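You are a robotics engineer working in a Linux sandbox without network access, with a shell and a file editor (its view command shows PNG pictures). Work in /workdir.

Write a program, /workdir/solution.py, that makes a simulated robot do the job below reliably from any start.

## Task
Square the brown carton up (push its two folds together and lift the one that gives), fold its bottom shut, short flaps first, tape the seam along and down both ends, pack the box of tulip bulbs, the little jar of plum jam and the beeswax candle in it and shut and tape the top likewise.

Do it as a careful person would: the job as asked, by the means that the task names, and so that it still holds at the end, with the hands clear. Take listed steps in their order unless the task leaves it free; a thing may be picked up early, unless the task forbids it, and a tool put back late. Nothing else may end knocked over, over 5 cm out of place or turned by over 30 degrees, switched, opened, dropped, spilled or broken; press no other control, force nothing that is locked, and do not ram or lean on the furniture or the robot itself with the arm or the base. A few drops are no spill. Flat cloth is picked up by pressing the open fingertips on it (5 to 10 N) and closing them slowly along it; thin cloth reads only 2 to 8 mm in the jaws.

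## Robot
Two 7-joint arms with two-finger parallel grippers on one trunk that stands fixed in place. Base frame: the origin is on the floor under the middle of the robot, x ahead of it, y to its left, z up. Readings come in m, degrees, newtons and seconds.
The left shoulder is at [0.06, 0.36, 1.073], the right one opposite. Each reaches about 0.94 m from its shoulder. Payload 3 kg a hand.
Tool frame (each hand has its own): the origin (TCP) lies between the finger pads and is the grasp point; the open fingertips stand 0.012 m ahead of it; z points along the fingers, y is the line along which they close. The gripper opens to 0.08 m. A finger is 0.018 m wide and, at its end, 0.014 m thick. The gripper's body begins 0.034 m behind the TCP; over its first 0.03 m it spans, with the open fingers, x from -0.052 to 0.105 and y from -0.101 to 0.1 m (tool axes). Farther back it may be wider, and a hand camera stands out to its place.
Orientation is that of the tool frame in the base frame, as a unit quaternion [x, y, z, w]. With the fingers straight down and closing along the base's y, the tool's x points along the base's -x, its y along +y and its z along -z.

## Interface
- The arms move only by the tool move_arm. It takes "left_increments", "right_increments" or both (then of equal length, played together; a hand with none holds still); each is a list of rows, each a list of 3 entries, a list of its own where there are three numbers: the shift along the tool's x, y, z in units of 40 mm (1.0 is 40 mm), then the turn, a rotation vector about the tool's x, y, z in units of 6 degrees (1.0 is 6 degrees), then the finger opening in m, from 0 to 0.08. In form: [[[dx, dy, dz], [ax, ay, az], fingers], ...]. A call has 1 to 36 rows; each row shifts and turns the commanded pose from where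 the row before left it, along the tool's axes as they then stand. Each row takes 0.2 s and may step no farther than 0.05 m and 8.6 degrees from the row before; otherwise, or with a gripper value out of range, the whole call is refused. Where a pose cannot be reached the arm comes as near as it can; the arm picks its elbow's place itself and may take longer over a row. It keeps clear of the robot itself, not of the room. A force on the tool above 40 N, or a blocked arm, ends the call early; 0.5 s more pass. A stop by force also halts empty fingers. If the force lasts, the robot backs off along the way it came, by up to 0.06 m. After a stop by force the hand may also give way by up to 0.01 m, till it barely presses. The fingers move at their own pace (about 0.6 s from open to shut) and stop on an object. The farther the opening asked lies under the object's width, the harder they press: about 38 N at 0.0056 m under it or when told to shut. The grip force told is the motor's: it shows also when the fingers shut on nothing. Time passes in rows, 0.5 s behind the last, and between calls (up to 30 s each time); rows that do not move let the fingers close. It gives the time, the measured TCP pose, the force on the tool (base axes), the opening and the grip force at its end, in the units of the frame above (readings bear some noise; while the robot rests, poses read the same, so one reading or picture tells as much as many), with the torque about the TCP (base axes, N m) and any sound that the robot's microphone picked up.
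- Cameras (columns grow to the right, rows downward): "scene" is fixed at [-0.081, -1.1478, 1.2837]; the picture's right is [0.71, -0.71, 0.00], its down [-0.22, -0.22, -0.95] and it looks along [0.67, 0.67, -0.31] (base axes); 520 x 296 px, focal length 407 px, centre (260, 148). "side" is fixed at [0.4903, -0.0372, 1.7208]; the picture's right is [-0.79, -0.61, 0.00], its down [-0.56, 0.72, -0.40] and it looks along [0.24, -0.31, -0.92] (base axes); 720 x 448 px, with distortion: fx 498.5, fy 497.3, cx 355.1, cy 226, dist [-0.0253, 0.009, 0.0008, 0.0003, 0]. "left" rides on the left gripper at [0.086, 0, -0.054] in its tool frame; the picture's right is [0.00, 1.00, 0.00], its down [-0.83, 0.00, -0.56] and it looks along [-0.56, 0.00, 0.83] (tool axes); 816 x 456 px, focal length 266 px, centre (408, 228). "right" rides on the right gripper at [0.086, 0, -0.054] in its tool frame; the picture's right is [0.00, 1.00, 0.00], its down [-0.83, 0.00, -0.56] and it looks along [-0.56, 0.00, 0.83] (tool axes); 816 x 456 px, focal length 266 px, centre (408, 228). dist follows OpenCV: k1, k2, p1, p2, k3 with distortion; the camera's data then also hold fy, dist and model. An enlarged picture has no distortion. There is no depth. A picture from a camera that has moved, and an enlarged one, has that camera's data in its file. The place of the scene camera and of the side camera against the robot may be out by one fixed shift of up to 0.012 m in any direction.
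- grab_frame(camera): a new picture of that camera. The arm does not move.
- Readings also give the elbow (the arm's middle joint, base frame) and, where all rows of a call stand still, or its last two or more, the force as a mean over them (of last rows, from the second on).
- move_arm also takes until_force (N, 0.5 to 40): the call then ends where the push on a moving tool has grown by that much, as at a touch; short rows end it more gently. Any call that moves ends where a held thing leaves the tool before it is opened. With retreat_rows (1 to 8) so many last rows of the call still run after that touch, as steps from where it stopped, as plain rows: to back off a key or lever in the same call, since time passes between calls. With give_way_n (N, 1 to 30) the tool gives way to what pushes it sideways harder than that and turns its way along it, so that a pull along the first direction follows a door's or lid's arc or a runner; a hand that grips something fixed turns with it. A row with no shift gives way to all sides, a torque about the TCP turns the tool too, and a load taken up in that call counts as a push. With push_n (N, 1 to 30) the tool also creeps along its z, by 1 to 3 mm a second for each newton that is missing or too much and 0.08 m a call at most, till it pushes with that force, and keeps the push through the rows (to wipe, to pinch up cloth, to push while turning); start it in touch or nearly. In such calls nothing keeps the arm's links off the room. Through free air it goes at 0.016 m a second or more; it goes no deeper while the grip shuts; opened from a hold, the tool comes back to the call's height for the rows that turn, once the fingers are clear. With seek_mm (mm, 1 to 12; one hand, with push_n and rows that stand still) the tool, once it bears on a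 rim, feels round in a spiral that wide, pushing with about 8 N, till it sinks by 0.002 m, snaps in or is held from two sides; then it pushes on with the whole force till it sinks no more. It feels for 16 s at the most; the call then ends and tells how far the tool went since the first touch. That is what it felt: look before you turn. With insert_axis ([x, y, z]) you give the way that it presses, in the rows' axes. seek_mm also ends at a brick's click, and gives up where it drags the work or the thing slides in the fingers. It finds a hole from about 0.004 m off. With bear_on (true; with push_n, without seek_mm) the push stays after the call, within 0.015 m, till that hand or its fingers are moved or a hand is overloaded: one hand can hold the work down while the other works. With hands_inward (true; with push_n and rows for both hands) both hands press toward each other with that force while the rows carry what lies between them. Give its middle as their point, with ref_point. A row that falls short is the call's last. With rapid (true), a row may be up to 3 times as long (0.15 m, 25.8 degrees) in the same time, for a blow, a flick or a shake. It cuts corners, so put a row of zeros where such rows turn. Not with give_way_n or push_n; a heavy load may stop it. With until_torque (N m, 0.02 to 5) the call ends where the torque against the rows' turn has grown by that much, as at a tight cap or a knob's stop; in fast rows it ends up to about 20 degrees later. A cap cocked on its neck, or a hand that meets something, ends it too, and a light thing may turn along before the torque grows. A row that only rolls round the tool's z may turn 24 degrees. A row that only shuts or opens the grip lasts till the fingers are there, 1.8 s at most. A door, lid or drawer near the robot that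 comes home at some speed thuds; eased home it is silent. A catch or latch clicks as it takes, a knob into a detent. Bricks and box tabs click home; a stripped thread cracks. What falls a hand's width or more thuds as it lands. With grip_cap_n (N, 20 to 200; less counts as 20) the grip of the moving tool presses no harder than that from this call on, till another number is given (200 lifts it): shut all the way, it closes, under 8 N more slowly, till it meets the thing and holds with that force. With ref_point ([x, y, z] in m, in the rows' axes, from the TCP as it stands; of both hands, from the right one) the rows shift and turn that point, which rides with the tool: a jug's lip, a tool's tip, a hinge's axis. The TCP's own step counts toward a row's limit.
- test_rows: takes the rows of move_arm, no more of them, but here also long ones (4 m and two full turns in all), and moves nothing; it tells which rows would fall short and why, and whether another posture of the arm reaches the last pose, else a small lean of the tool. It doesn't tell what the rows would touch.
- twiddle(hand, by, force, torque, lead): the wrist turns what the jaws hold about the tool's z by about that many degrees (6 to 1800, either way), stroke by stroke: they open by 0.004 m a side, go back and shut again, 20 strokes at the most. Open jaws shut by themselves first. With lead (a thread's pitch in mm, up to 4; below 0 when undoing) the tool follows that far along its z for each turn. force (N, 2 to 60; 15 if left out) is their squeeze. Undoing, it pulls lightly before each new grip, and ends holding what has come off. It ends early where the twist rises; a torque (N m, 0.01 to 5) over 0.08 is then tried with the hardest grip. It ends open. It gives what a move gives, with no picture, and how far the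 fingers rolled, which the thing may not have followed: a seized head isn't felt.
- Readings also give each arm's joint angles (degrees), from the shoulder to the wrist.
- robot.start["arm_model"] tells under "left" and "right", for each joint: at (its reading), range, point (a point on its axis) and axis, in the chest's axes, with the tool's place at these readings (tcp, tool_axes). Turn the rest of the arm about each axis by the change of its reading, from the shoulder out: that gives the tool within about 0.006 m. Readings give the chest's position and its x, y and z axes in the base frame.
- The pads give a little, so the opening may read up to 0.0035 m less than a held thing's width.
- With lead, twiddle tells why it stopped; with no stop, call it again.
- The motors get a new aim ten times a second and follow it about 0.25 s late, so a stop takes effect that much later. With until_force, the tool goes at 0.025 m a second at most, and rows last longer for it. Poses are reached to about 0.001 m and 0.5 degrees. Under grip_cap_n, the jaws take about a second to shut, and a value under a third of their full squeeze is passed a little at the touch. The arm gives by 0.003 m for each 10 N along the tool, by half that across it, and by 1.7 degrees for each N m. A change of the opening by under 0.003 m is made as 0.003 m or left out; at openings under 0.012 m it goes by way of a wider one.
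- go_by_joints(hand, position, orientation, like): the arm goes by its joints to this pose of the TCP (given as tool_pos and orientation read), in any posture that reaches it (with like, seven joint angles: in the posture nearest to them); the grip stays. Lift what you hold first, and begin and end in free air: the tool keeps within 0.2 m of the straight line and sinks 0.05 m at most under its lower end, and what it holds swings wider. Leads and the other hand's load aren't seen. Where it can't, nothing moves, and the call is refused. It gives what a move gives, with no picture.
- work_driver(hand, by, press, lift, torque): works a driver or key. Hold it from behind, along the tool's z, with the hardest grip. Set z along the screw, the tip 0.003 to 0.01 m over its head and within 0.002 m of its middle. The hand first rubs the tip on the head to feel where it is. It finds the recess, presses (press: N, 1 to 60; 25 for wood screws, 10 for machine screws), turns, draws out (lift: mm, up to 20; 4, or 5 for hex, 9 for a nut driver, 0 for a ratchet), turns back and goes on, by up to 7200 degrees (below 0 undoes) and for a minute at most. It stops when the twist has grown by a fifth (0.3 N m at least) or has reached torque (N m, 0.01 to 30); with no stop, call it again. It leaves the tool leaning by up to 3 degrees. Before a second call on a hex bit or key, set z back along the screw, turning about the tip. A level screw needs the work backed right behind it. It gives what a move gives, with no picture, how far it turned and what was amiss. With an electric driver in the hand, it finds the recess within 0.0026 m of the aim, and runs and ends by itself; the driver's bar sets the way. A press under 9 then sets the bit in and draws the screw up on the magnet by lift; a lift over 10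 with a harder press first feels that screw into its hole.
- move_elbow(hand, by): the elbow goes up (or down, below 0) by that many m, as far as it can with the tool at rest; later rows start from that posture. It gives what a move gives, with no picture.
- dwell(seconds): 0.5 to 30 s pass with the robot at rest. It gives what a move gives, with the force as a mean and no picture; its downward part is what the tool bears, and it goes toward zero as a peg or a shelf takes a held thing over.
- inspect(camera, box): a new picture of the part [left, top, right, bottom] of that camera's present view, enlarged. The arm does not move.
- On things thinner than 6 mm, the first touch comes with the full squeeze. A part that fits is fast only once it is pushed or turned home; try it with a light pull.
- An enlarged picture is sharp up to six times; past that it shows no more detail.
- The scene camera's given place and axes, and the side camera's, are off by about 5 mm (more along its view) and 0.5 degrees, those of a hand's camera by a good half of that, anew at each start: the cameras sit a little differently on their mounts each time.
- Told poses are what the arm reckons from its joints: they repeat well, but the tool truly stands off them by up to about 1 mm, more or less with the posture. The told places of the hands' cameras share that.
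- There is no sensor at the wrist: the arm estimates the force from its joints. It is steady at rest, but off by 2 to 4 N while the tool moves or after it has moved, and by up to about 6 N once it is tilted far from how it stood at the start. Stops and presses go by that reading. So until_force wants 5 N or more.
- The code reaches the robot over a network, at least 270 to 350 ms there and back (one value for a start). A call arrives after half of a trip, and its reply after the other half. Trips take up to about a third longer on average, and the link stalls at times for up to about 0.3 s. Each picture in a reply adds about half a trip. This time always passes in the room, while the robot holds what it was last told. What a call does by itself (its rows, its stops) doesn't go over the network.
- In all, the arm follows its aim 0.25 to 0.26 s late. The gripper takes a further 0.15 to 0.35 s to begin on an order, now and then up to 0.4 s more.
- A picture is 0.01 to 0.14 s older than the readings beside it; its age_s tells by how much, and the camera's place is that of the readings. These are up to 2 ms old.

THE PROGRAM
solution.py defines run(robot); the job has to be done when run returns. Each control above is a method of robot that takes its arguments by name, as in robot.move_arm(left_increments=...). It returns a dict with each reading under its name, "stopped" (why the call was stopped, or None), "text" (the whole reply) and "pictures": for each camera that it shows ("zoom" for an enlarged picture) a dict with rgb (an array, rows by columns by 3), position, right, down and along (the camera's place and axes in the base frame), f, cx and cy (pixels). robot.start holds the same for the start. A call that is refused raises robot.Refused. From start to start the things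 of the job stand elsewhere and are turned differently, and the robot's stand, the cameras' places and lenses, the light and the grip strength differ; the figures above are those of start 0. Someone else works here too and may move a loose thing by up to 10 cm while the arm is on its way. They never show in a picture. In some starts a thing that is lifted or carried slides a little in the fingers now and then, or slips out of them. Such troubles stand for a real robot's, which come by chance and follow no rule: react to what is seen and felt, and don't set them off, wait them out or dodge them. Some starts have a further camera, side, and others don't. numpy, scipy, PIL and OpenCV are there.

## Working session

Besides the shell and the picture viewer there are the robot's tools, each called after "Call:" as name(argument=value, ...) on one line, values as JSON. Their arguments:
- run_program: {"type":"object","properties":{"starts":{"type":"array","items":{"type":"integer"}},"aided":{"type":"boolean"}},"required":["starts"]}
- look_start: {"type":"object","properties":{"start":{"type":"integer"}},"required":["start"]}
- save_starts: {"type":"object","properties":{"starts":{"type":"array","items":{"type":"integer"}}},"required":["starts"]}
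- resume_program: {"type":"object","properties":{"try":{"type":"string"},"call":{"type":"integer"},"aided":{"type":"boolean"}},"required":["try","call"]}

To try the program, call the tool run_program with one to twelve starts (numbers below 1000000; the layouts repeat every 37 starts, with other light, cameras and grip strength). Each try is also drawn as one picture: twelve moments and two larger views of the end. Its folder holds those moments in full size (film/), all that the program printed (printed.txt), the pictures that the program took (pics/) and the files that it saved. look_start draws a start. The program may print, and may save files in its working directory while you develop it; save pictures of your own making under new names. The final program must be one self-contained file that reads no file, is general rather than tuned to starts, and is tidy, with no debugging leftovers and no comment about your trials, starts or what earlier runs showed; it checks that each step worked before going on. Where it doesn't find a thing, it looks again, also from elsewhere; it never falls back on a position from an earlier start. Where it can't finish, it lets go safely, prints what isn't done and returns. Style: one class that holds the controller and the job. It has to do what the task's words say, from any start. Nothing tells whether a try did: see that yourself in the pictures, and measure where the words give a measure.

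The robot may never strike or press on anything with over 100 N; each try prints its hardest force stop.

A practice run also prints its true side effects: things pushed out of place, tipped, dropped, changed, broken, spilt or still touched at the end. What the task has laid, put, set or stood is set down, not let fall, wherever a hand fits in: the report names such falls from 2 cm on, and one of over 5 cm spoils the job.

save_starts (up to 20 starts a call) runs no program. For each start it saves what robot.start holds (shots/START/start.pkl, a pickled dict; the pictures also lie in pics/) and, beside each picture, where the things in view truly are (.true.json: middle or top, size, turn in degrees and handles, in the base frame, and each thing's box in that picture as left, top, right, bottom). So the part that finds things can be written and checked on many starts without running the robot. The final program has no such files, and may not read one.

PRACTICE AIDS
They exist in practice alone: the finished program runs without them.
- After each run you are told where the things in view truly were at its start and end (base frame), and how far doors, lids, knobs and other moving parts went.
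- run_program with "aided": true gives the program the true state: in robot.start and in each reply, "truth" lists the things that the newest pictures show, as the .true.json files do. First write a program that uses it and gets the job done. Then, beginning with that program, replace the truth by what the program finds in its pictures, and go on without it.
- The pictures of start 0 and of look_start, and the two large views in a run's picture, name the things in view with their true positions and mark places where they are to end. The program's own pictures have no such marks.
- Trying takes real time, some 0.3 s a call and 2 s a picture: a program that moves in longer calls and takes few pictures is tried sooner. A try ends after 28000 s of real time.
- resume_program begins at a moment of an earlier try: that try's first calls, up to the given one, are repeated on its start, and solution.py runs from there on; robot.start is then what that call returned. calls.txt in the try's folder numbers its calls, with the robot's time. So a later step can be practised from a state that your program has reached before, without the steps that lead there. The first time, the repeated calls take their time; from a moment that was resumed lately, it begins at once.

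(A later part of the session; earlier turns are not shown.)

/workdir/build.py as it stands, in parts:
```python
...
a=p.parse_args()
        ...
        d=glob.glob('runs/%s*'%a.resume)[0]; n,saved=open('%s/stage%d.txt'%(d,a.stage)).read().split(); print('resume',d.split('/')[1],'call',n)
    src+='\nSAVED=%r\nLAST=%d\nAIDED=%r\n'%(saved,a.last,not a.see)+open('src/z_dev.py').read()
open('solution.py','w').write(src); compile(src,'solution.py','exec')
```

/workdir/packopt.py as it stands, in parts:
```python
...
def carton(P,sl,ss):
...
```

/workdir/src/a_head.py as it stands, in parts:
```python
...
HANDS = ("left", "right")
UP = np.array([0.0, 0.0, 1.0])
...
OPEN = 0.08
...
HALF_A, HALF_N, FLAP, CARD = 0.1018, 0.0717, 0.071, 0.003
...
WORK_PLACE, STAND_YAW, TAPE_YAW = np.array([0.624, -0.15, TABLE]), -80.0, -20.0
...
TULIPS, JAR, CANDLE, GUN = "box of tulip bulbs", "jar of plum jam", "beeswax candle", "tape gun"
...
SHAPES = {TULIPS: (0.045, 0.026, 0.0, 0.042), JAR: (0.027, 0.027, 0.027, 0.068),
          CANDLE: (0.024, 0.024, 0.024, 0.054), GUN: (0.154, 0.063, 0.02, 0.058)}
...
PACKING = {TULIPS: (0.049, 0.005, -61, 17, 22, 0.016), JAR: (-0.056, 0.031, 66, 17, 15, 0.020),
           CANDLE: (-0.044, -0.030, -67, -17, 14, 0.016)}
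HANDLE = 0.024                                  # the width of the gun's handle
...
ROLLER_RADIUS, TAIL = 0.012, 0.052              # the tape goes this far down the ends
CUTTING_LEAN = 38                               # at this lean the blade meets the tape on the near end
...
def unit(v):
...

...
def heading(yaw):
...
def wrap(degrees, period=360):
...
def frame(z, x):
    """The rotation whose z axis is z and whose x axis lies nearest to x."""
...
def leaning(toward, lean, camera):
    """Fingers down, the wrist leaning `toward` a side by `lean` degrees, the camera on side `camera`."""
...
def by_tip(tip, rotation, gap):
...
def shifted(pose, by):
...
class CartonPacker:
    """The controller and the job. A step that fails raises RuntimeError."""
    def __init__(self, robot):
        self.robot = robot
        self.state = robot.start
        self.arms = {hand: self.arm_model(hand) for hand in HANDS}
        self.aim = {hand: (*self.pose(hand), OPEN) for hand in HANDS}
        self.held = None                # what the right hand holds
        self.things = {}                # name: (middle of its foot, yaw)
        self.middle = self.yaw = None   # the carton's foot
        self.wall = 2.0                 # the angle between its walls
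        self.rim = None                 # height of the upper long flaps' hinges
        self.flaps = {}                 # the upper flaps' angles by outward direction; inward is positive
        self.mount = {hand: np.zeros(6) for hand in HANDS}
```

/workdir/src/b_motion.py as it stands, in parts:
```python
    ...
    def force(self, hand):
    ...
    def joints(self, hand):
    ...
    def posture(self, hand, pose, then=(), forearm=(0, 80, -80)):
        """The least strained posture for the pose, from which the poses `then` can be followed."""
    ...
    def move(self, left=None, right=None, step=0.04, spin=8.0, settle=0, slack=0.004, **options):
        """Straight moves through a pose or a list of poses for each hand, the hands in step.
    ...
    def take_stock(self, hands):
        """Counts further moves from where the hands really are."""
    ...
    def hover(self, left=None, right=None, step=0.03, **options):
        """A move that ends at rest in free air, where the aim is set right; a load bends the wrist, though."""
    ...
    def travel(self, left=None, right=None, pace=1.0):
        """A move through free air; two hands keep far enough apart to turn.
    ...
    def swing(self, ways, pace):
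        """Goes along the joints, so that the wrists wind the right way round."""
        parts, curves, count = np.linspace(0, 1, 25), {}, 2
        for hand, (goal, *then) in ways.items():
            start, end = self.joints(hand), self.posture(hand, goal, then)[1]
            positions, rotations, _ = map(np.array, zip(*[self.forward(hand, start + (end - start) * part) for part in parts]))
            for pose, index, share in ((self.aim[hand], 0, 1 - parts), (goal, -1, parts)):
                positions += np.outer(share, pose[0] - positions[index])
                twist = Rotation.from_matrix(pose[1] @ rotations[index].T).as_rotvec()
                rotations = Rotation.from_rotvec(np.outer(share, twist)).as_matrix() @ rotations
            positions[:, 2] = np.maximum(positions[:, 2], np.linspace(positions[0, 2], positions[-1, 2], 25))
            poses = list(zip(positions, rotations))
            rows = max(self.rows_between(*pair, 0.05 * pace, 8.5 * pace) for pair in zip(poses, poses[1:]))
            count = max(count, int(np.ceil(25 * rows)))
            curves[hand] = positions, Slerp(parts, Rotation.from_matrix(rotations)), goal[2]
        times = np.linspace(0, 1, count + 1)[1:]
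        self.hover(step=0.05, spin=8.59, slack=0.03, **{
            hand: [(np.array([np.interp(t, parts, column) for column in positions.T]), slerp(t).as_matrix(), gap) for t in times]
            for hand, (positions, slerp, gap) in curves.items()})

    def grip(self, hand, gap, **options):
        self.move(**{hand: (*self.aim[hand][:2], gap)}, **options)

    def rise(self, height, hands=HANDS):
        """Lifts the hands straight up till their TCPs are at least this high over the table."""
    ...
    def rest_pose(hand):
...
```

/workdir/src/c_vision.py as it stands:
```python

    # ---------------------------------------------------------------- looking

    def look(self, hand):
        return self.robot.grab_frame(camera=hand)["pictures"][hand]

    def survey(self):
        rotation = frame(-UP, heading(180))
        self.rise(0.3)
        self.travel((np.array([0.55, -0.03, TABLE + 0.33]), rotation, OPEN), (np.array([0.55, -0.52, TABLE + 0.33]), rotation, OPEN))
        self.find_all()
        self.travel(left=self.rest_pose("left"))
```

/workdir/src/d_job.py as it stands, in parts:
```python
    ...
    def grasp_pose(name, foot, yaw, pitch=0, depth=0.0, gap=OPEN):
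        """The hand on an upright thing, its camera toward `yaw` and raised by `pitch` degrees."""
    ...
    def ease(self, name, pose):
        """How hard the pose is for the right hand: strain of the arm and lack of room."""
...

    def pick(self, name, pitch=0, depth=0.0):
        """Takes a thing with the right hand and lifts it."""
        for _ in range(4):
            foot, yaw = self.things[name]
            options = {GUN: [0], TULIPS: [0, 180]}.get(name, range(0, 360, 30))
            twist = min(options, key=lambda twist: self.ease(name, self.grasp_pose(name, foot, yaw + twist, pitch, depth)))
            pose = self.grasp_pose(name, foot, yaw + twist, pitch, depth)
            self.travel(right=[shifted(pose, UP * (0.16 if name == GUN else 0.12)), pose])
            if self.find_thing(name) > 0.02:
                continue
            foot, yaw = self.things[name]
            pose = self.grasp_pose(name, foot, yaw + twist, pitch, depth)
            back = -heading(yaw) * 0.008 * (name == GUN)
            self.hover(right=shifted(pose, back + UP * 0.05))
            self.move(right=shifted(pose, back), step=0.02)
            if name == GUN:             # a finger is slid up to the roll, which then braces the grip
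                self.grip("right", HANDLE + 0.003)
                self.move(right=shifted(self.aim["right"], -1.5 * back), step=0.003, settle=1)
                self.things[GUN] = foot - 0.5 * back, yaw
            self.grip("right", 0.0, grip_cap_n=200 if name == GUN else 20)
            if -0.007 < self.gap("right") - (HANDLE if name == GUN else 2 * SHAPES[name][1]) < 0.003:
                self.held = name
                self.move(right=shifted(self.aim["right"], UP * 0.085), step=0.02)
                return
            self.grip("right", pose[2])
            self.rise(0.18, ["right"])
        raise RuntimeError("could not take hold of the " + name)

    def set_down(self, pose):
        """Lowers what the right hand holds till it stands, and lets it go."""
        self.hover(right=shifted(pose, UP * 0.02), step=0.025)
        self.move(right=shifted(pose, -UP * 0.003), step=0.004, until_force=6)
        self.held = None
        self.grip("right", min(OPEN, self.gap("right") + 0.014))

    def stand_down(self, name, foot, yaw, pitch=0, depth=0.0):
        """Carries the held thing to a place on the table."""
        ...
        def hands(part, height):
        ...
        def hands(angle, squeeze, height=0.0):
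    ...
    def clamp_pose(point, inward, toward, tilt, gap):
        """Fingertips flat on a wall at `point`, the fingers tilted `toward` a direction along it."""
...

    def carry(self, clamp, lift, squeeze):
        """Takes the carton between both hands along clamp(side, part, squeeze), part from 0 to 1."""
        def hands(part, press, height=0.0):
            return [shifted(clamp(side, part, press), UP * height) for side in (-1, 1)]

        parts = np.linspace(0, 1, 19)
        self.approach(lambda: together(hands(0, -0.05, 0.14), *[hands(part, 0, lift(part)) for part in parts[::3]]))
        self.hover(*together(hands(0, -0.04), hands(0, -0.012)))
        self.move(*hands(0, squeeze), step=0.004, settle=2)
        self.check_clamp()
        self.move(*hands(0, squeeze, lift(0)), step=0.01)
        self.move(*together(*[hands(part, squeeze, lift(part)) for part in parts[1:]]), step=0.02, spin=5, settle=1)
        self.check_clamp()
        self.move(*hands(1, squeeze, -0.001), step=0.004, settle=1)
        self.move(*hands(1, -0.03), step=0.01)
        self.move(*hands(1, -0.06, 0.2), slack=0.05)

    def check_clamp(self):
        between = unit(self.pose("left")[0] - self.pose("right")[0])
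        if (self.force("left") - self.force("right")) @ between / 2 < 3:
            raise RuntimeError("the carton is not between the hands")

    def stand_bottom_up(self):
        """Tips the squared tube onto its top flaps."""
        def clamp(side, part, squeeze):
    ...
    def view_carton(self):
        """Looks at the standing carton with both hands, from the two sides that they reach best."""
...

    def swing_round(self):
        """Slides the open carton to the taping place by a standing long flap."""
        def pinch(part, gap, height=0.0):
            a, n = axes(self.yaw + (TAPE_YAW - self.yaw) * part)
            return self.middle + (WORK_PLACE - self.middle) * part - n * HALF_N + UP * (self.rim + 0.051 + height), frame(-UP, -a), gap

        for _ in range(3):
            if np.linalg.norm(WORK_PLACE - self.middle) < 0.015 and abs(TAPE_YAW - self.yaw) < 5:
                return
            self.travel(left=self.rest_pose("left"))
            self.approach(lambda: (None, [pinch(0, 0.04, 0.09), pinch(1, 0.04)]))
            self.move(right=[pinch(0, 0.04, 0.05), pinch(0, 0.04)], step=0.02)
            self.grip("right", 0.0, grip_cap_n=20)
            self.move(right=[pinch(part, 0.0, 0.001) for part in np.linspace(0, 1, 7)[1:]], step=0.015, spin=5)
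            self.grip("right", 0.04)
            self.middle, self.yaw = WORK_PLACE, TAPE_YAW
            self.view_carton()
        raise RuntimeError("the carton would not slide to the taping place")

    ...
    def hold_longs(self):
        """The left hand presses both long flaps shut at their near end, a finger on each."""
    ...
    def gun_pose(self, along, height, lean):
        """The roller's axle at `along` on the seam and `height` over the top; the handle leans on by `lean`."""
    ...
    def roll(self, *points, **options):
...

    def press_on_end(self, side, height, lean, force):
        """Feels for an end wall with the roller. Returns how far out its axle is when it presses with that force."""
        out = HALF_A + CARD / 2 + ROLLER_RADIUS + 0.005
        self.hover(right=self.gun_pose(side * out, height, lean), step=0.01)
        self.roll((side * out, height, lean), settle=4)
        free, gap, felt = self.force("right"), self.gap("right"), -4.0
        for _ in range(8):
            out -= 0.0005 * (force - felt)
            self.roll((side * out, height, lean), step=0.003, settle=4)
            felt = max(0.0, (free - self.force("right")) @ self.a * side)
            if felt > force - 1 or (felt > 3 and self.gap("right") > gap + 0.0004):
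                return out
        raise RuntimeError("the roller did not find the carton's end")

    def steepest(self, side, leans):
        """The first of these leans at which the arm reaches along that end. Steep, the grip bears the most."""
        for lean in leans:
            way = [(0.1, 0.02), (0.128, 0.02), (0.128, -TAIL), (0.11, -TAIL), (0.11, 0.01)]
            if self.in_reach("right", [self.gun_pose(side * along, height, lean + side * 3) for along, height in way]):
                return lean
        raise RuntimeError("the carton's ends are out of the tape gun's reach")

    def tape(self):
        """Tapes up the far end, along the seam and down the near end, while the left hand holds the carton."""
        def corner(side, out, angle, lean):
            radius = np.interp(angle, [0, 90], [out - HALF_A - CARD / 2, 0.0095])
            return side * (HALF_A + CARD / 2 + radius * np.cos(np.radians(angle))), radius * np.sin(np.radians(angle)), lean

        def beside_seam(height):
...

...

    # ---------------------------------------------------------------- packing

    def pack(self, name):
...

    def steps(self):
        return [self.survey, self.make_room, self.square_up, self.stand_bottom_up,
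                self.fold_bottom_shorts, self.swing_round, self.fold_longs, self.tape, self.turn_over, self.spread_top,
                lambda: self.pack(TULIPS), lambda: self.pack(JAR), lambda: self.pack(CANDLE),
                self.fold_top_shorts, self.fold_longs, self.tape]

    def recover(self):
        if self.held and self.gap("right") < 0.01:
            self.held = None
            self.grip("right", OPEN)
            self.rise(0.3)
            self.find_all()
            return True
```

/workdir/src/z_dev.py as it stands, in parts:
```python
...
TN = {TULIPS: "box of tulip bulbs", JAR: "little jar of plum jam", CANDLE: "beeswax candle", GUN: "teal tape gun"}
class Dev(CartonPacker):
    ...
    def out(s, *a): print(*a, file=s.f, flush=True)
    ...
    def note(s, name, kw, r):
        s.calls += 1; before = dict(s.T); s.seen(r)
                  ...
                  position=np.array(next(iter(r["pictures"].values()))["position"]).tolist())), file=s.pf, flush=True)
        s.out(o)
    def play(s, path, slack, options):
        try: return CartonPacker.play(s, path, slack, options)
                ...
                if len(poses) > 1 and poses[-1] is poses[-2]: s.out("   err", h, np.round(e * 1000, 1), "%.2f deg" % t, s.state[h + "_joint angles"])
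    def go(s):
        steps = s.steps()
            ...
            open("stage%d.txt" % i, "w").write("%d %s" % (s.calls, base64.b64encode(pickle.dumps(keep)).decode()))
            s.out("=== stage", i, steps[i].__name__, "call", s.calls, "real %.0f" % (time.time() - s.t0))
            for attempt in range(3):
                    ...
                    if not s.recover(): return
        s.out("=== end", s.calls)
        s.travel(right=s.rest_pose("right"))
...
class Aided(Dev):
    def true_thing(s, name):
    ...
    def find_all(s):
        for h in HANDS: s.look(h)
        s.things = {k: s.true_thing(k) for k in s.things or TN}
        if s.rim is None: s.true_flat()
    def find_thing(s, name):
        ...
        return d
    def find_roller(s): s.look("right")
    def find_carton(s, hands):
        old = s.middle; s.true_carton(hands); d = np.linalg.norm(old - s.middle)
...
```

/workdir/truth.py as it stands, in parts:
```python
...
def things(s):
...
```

View /workdir/tmp/m.png

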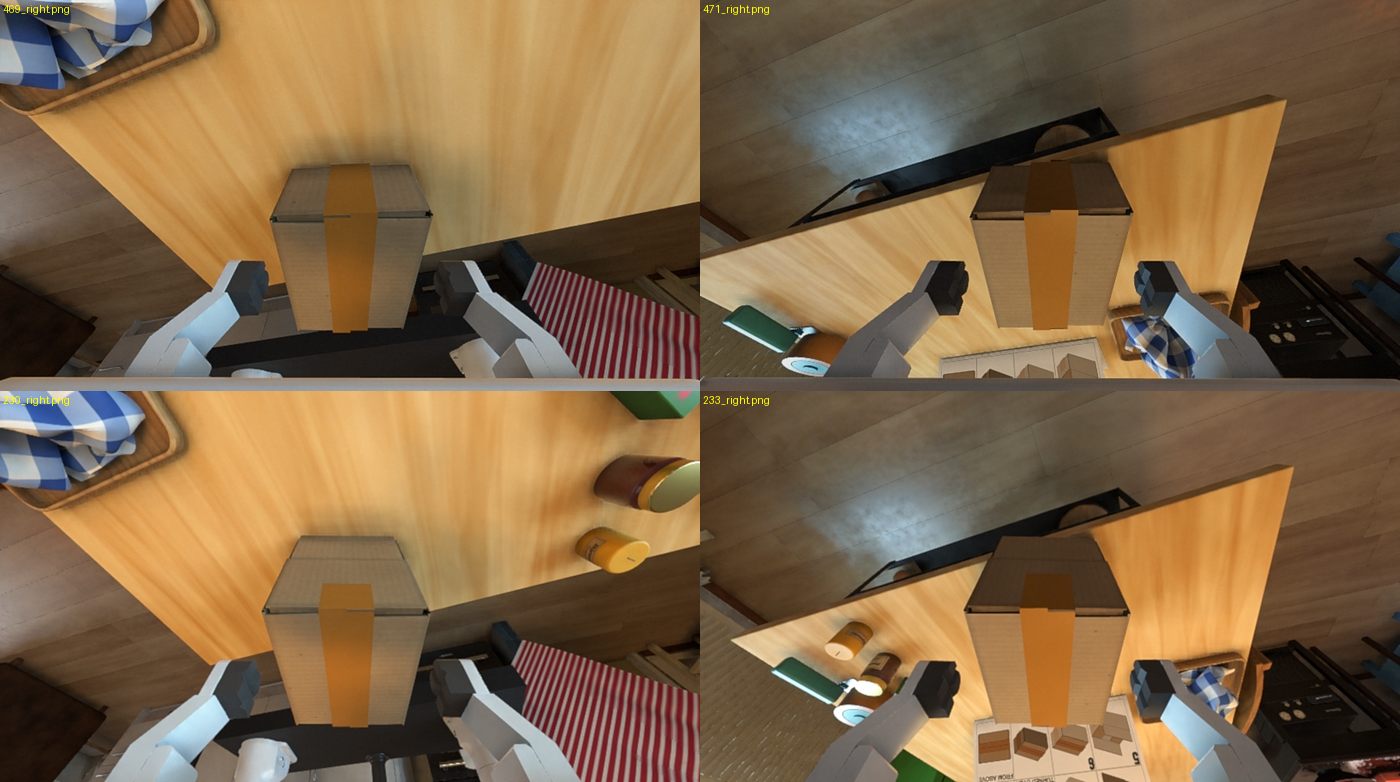

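```bash
cd /workdir && python3 - <<'E'
s=open('src/d_job.py').read()
def rep(a,b):
    global s
    assert s.count(a)==1,(s.count(a),a)
    s=s.replace(a,b)
a=s.index('    def pick(self'); b=s.index('    def set_down(')
s=s[:a]+'''    def reach_for(self, name, pitch, depth):
        """Brings the open right hand round a thing, looking on the way. Returns whether it got there."""
        def pose(height):
            foot, yaw = self.things[name]
            return shifted(self.grasp_pose(name, foot, yaw + twist, pitch, depth), UP * height - heading(yaw) * 0.008 * (name == GUN))

        foot, yaw = self.things[name]
        options = {GUN: [0], TULIPS: [0, 180]}.get(name, range(0, 360, 30))
        twist = min(options, key=lambda twist: self.ease(name, self.grasp_pose(name, foot, yaw + twist, pitch, depth)))
        high, low = (0.16, 0.05) if name == GUN else (0.12, 0.04)
        self.travel(right=[pose(high), pose(0)])
        if self.find_thing(name) > 0.02:
            return False
        self.hover(right=pose(low))
        if self.find_thing(name) > 0.012:
            return False
        self.move(right=pose(low))
        return not self.move(right=pose(0), step=0.005, until_force=7)

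    def pick(self, name, pitch=0, depth=0.0):
        """Takes a thing with the right hand and lifts it."""
        for _ in range(5):
            if self.reach_for(name, pitch, depth):
                if name == GUN:         # a finger is slid up to the roll, which then braces the grip
                    self.grip("right", HANDLE + 0.003)
                    self.move(right=shifted(self.aim["right"], heading(self.things[GUN][1]) * 0.012), step=0.003, settle=1)
                self.grip("right", 0.0, grip_cap_n=200 if name == GUN else 20)
                if -0.007 < self.gap("right") - (HANDLE if name == GUN else 2 * SHAPES[name][1]) < 0.003:
                    self.held = name
                    self.homes.setdefault(name, self.things[name])
                    self.move(right=shifted(self.aim["right"], UP * 0.085), step=0.02)
                    return
                self.grip("right", 0.06 if name == GUN else OPEN)
            self.rise(0.18, ["right"])
        raise RuntimeError("could not take hold of the " + name)

'''+s[b:]
rep('''    def swing_round(self):''','''    def in_place(self):
        return np.linalg.norm(WORK_PLACE - self.middle) < 0.015 and abs(TAPE_YAW - self.yaw) < 5

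    def put_straight(self):
        """Lifts the carton back to the taping place where the work has pushed it away."""
        def clamp(side, part, squeeze):
            n = heading(self.yaw + (TAPE_YAW - self.yaw) * part + 90)
            point = self.middle + (WORK_PLACE - self.middle) * part + UP * (self.rim - 0.035)
            return self.clamp_pose(point - side * n * (HALF_N + CARD / 2 - squeeze), side * n, -UP, 14, 0.05)

        for _ in range(2):
            if not self.in_place():
                self.carry(clamp, lambda part: 0.012, 0.005, 4)
                self.middle, self.yaw = WORK_PLACE, TAPE_YAW
                self.view_carton()

    def swing_round(self):''')
rep('''            if np.linalg.norm(WORK_PLACE - self.middle) < 0.015 and abs(TAPE_YAW - self.yaw) < 5:
                return''','''            if self.in_place():
                return''')
rep('''    def carry(self, clamp, lift, squeeze):''','''    def carry(self, clamp, lift, squeeze, count=19):''')
rep("parts = np.linspace(0, 1, 19)","parts = np.linspace(0, 1, count)")
rep('''        self.move(*hands(1, -0.06, 0.2), slack=0.05)

    def check_clamp(self):
        between = unit(self.pose("left")[0] - self.pose("right")[0])
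        if (self.force("left") - self.force("right")) @ between / 2 < 3:
''','''        self.move(*hands(1, -0.06, 0.2), slack=0.05)

    def clamping(self):
        between = unit(self.pose("left")[0] - self.pose("right")[0])
        return (self.force("left") - self.force("right")) @ between / 2 > 3

    def check_clamp(self):
        if not self.clamping():
''')
a=s.index('    def press_on_end('); b=s.index('    def steepest(')
s=s[:a]+'''    def press_roller(self, start, way, lean, force):
        """Feels from `start` (along, height) in the direction `way` till the roller presses with that force."""
        point, push = np.array(start), UP * way[1] - self.a * way[0]
        self.hover(right=self.gun_pose(*point, lean), step=0.01, spin=5)
        self.roll((*point, lean), settle=4)
        free, gap, felt = self.force("right"), self.gap("right"), -4.0
        for _ in range(10):
            point += np.multiply(way, 0.0005 * (force - felt))
            self.roll((*point, lean), step=0.003, settle=4)
            felt = max(0.0, (free - self.force("right")) @ push)
            if felt > force - 1 or (felt > 3 and self.gap("right") > gap + 0.0004):
                return point
        raise RuntimeError("the roller did not meet the carton")

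'''+s[b:]
a=s.index('    def tape(self'); b=s.index('    # ---------------------------------------------------------------- packing')
s=s[:a]+'''    def start_tape(self, clear):
        """Lays the tape up the far end and on to the flaps. Returns the height at which the roller presses on them."""
        lean = self.steepest(-1, range(-46, -20, 3))
        self.roll((-clear, 0.03, lean), step=0.02, spin=5)
        along = self.press_roller((-clear, -TAIL), (1, 0), lean, 6.5)[0]
        self.roll((along, -0.008, lean), (along - 0.002, 0.006, lean), (along + 0.004, 0.017, lean), step=0.004)
        height = self.press_roller((-0.096, 0.018), (0, -1), 5, 6.5)[1]
        self.roll((-0.05, height, 0), step=0.005, settle=1)
        return height

    def end_tape(self, clear, height):
        """Lays the tape to the end of the seam and down the near end, and cuts it there."""
        self.roll((0.0, height, 10), (0.05, height, 20), (0.095, height, 30), step=0.008, settle=1)
        lean = self.steepest(1, range(86, 60, -3))
        self.roll((0.102, height, 35), (0.112, height - 0.001, 50), (clear - 0.002, 0.002, 70), (clear, -0.008, lean), step=0.003, spin=5)
        along = self.press_roller((clear, -0.018), (-1, 0), lean, 7)[0]
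        self.roll((along, -TAIL, lean), step=0.004, settle=2)
        self.roll((along + 0.001, -TAIL, 60), (along + 0.002, -TAIL, CUTTING_LEAN), step=0.015, spin=4, settle=2)
        self.roll((0.16, -TAIL, CUTTING_LEAN), step=0.008)
        self.roll((0.17, 0.08, CUTTING_LEAN), step=0.02)

    def lay_tape(self):
        """One strip over the seam and both ends, while the left hand holds the flaps and so the carton."""
        def beside_seam(height):
            return by_tip(self.middle + self.n * 0.058 + UP * (self.rim + CARD + 0.005 + height), leaning(self.n, 32, self.n), OPEN)

        clear = HALF_A + CARD / 2 + ROLLER_RADIUS + 0.008
        self.pick(GUN)
        self.rise(0.3, ["right"])
        self.hold_longs()
        self.travel(right=[self.gun_pose(-0.14, 0.05, -25), self.gun_pose(0, 0, 10), self.gun_pose(0.11, -TAIL, 60)], pace=0.75)
        height = self.start_tape(clear)
        lifted = shifted(self.aim["left"], UP * 0.07 - self.a * 0.02)
        self.move(left=lifted, step=0.015)
        self.move(left=shifted(lifted, self.n * 0.15))
        self.travel(left=[shifted(beside_seam(0.06), self.n * 0.07), beside_seam(0)])
        self.move(left=beside_seam(0.01), step=0.02)
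        self.move(left=beside_seam(-0.007), step=0.004, settle=1)
        self.end_tape(clear, height)
        self.move(left=[shifted(self.aim["left"], UP * up + self.n * out) for up, out in ((0.05, 0.03), (0.15, 0.2))])
        self.flaps = dict.fromkeys(self.flaps, 90.0)
        self.roll((0.05, 0.15, 10))
        self.stand_down(GUN, *self.homes[GUN])

    def taped(self):
        """Looks whether the flaps are shut, with tape along the seam and down both ends."""
        self.view_carton()
        if min(self.flaps[90], self.flaps[270]) < 80:
            return False
        self.travel(left=self.rest_pose("left"))
        for side in (1, -1):
            self.travel(right=(self.middle + self.a * 0.14 * side + UP * (self.rim + 0.1), frame(-UP, self.a * side), OPEN))
            if not self.tape_in_view(side):
                return False
        return True

    def tape(self):
        if min(self.flaps.values()) < 80 or not self.taped():
            self.put_straight()
            self.lay_tape()
            if not self.taped():
                raise RuntimeError("the tape does not cover the seam and both ends")
        self.return_gun()

    def return_gun(self):
        """Sees to it that the gun lies where it was first taken from."""
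        (foot, yaw), (home, home_yaw) = self.things[GUN], self.homes[GUN]
        if np.linalg.norm(foot - home) > 0.025 or abs(wrap(yaw - home_yaw)) > 15:
            self.pick(GUN)
            self.rise(0.25, ["right"])
            self.stand_down(GUN, home, home_yaw)

'''+s[b:]
a=s.index('    def steps(self')
s=s[:a]+'''    def steps(self):
        """The job in its order, each step with what it is called."""
        return [("find the things", self.survey),
                ("clear the work area", self.make_room),
                ("square the carton up", self.square_up),
                ("stand it bottom up", self.stand_bottom_up),
                ("fold the short bottom flaps", self.fold_bottom_shorts),
                ("slide it to the taping place", self.swing_round),
                ("fold the long bottom flaps", self.fold_longs),
                ("tape the bottom", self.tape),
                ("turn the carton over", self.turn_over),
                ("spread the top flaps", self.spread_top),
                *[("pack the " + name, lambda name=name: self.pack(name)) for name in PACKING],
                ("fold the short top flaps", self.fold_top_shorts),
                ("fold the long top flaps", self.fold_longs),
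                ("tape the top", self.tape)]

    def let_go(self):
        """Sets down whatever is held and takes the hands away; the left one holds the carton till last."""
        self.take_stock(HANDS)
        if self.gap("right") < 0.01:
            self.held = None
        if self.held is None:
            if self.clamping() and abs(self.aim["right"][1][2, 2]) < 0.5:
                self.move(*[shifted(self.aim[hand], -UP * 0.1) for hand in HANDS], step=0.005, slack=0.1, until_force=5)
            self.move(*[(position - rotation[:, 2] * 0.025, rotation, max(gap, 0.04))
                        for position, rotation, gap in map(self.aim.get, HANDS)], step=0.01, slack=0.1)
        self.move(right=shifted(self.aim["right"], UP * 0.12), step=0.015, slack=0.1)
        self.rise(0.3)
        if self.held:
            self.travel(left=self.rest_pose("left"))
            self.stand_down(self.held, *self.things[self.held], *self.hold)

    def attempt(self, name, step):
        """Does a step. After trouble it lets go, looks at everything anew and tries again."""
        for again in range(4):
            try:
                if again:
                    self.let_go()
                    self.look_round()
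                step()
                return True
            except (RuntimeError, self.robot.Refused) as trouble:
                print(f"Trying to {name}: {trouble}")
        return False

    def work(self):
        steps = self.steps()
        while steps and self.attempt(*steps[0]):
            steps.pop(0)
        try:
            if steps:
                print("Not done: " + ", ".join(name for name, _ in steps))
                self.let_go()
            self.travel(*map(self.rest_pose, HANDS))
        except (RuntimeError, self.robot.Refused) as trouble:
            print(f"Taking the hands away: {trouble}")
'''
rep('''                    self.held = name
''','''                    self.held, self.hold = name, (pitch, depth)
''')
open('src/d_job.py','w').write(s)

s=open('src/a_head.py').read()
rep('''        self.things = {}  ''','''        self.hold = 0, 0.0              # at what pitch and depth
        self.homes = {}                 # where each thing was first taken from
        self.things = {}  ''')
open('src/a_head.py','w').write(s)

s=open('src/b_motion.py').read()
rep('''        for hand, (goal, *then) in ways.items():
''','''        for hand, (goal, *then) in ways.items():
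            if abs(self.joints(hand)[2]) > np.radians(75):
                self.unwind(hand)
''')
rep('''    def grip(self,''','''    def unwind(self, hand):
        """Brings an arm that has wound itself up back to its easiest posture for the same pose."""
        position, rotation, _ = self.aim[hand]
        self.state = self.robot.go_by_joints(hand=hand, position=position.tolist(), orientation=Rotation.from_matrix(rotation).as_quat().tolist(),
                                             like=np.degrees(self.posture(hand, self.aim[hand])[1]).tolist())
        self.take_stock([hand])
        if self.state["stopped"]:
            raise RuntimeError(self.state["stopped"])

    def grip(self,''')
open('src/b_motion.py','w').write(s)

s=open('src/c_vision.py').read()
s+='''
    def look_round(self):
        self.survey()
        if self.rim:
            self.view_carton()
'''
open('src/c_vision.py','w').write(s)

s=open('src/z_dev.py').read()
a=s.index('            s.out("=== stage"'); b=s.index('        s.out("=== end"')
s=s[:a]+'''            s.out("=== stage", i, steps[i][0], "call", s.calls, "real %.0f" % (time.time() - s.t0))
            if not s.attempt(*steps[i]): s.out("GAVE UP"); s.let_go(); return
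'''+s[b:]
rep('''    def go(s):''','''    def let_go(s):
        s.out("FAILED (see printed)", s.state["left_joint angles"], s.state["right_joint angles"]); s.robot.grab_frame(camera="scene"); CartonPacker.let_go(s)
    def go(s):''')
rep('''    def find_roller(s): s.look("right")
''','''    def tape_in_view(s, side): s.look("right"); return True
''')
rep('''        s.things = {k: s.true_thing(k) for k in s.things or TN}
''','''        s.things = {k: s.true_thing(k) for k in s.things or TN}
''')
rep('''        s.out(o)
''','''        elif name == "go_by_joints": o += " GOBY %s %s" % (kw["like"], r[kw["hand"] + "_joint angles"])
        s.out(o)
''')
open('src/z_dev.py','w').write(s)
E
python3 build.py; grep -h '   err right' runs/076_start*/log.txt | sed 's/.*deg \[//' | awk -F, '{v=$3<0?-$3:$3; b=int(v/15)*15; c[b]++} END{for(k in c) print k, c[k]}' | sort -n | tr '\n' ';'; grep -h '   err left' runs/076_start*/log.txt | sed 's/.*deg \[//' | awk -F, '{v=$3<0?-$3:$3; b=int(v/15)*15; c[b]++} END{for(k in c) print k, c[k]}' | sort -n | tr '\n' ';'
```

```text
0 254;15 74;30 80;45 102;60 29;75 4;90 7;105 4;120 5;0 86;15 118;30 86;45 19;
```

```bash
cd /workdir && for s in 0 2 3 5 26; do awk '/^===/{st=$3} /^#/{p=$1" "$3} /   err right/{x=$0; sub(/.*deg \[/,"",x); split(x,j,","); v=j[3]<0?-j[3]:j[3]; if(v>68) print st,p,"["x}' runs/076_start$s/log.txt; done | cut -c1-120 | head -30
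```

```text
7 #163 tape>roll [105.3, -4.0, -68.4, 172.1, 163.5, 78.7, -87.1]
7 #164 tape>roll [95.3, -46.2, -68.7, 151.6, 149.0, 16.0, -56.8]
7 #164 tape>roll [95.4, -46.2, -68.8, 151.6, 147.6, 16.2, -55.6]
11 #247 travel>swing [-44.1, 31.2, 70.3, 115.2, -8.5, 50.7, -208.7]
11 #250 pack [-43.6, 32.9, 70.0, 115.4, -10.6, 49.9, -207.5]
7 #164 tape>roll [116.6, -4.7, -79.6, 171.6, 163.9, 78.7, -87.7]
7 #165 tape>roll [97.0, -48.1, -70.8, 150.9, 150.8, 15.5, -60.7]
8 #183 travel>swing [89.9, -45.5, -93.8, 136.8, 51.3, 40.0, -125.0]
8 #186 turn_over>carry [108.4, -60.5, -111.9, 131.7, 48.7, 29.7, -138.2]
8 #187 turn_over>carry [109.5, -62.0, -111.1, 131.6, 49.7, 27.0, -138.8]
8 #190 turn_over>carry [120.6, -49.2, -122.3, 130.0, 76.4, 37.1, 23.3]
8 #191 turn_over>carry [122.6, -51.9, -125.0, 128.5, 76.3, 36.9, 21.1]
9 #215 travel>swing [105.3, 14.5, -98.5, 125.4, 17.1, 57.9, -72.4]
10 #235 travel>swing [105.6, 8.8, -97.2, 124.7, 10.2, 56.9, -68.8]
15 #353 tape>roll [-96.6, 26.0, 122.3, 149.6, 122.6, 28.3, -9.8]
15 #362 tape>roll [-78.6, 26.3, 102.6, 154.9, 138.6, 37.1, -40.3]
15 #366 travel>swing [-35.6, 79.0, 90.6, 36.9, 154.4, -32.7, -137.2]
7 #174 tape>roll [120.8, -6.7, -84.4, 171.6, 163.7, 78.4, -89.7]
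7 #175 tape>roll [95.9, -46.6, -69.6, 151.5, 150.7, 16.7, -58.9]
8 #193 travel>swing [86.8, -51.2, -90.5, 140.1, 46.6, 33.4, -121.8]
8 #196 turn_over>carry [104.7, -65.7, -109.0, 134.9, 45.3, 23.0, -136.5]
8 #197 turn_over>carry [106.0, -67.2, -108.6, 134.3, 45.5, 21.3, -137.1]
8 #200 turn_over>carry [119.2, -51.1, -120.8, 130.0, 74.7, 35.3, 23.6]
8 #201 turn_over>carry [120.6, -54.3, -122.9, 128.6, 73.9, 34.6, 21.7]
9 #225 travel>swing [105.0, 14.0, -98.2, 125.4, 16.7, 57.6, -71.8]
10 #245 travel>swing [77.3, 8.5, -70.0, 119.7, 9.1, 57.7, -85.9]
11 #257 travel>swing [-54.3, 35.7, 80.4, 120.2, -15.9, 53.2, -208.5]
11 #260 pack [-54.2, 37.5, 80.1, 120.7, -18.2, 52.7, -207.4]
11 #261 pack>set_down [-46.9, 55.8, 68.4, 121.3, -42.2, 44.8, -197.1]
```

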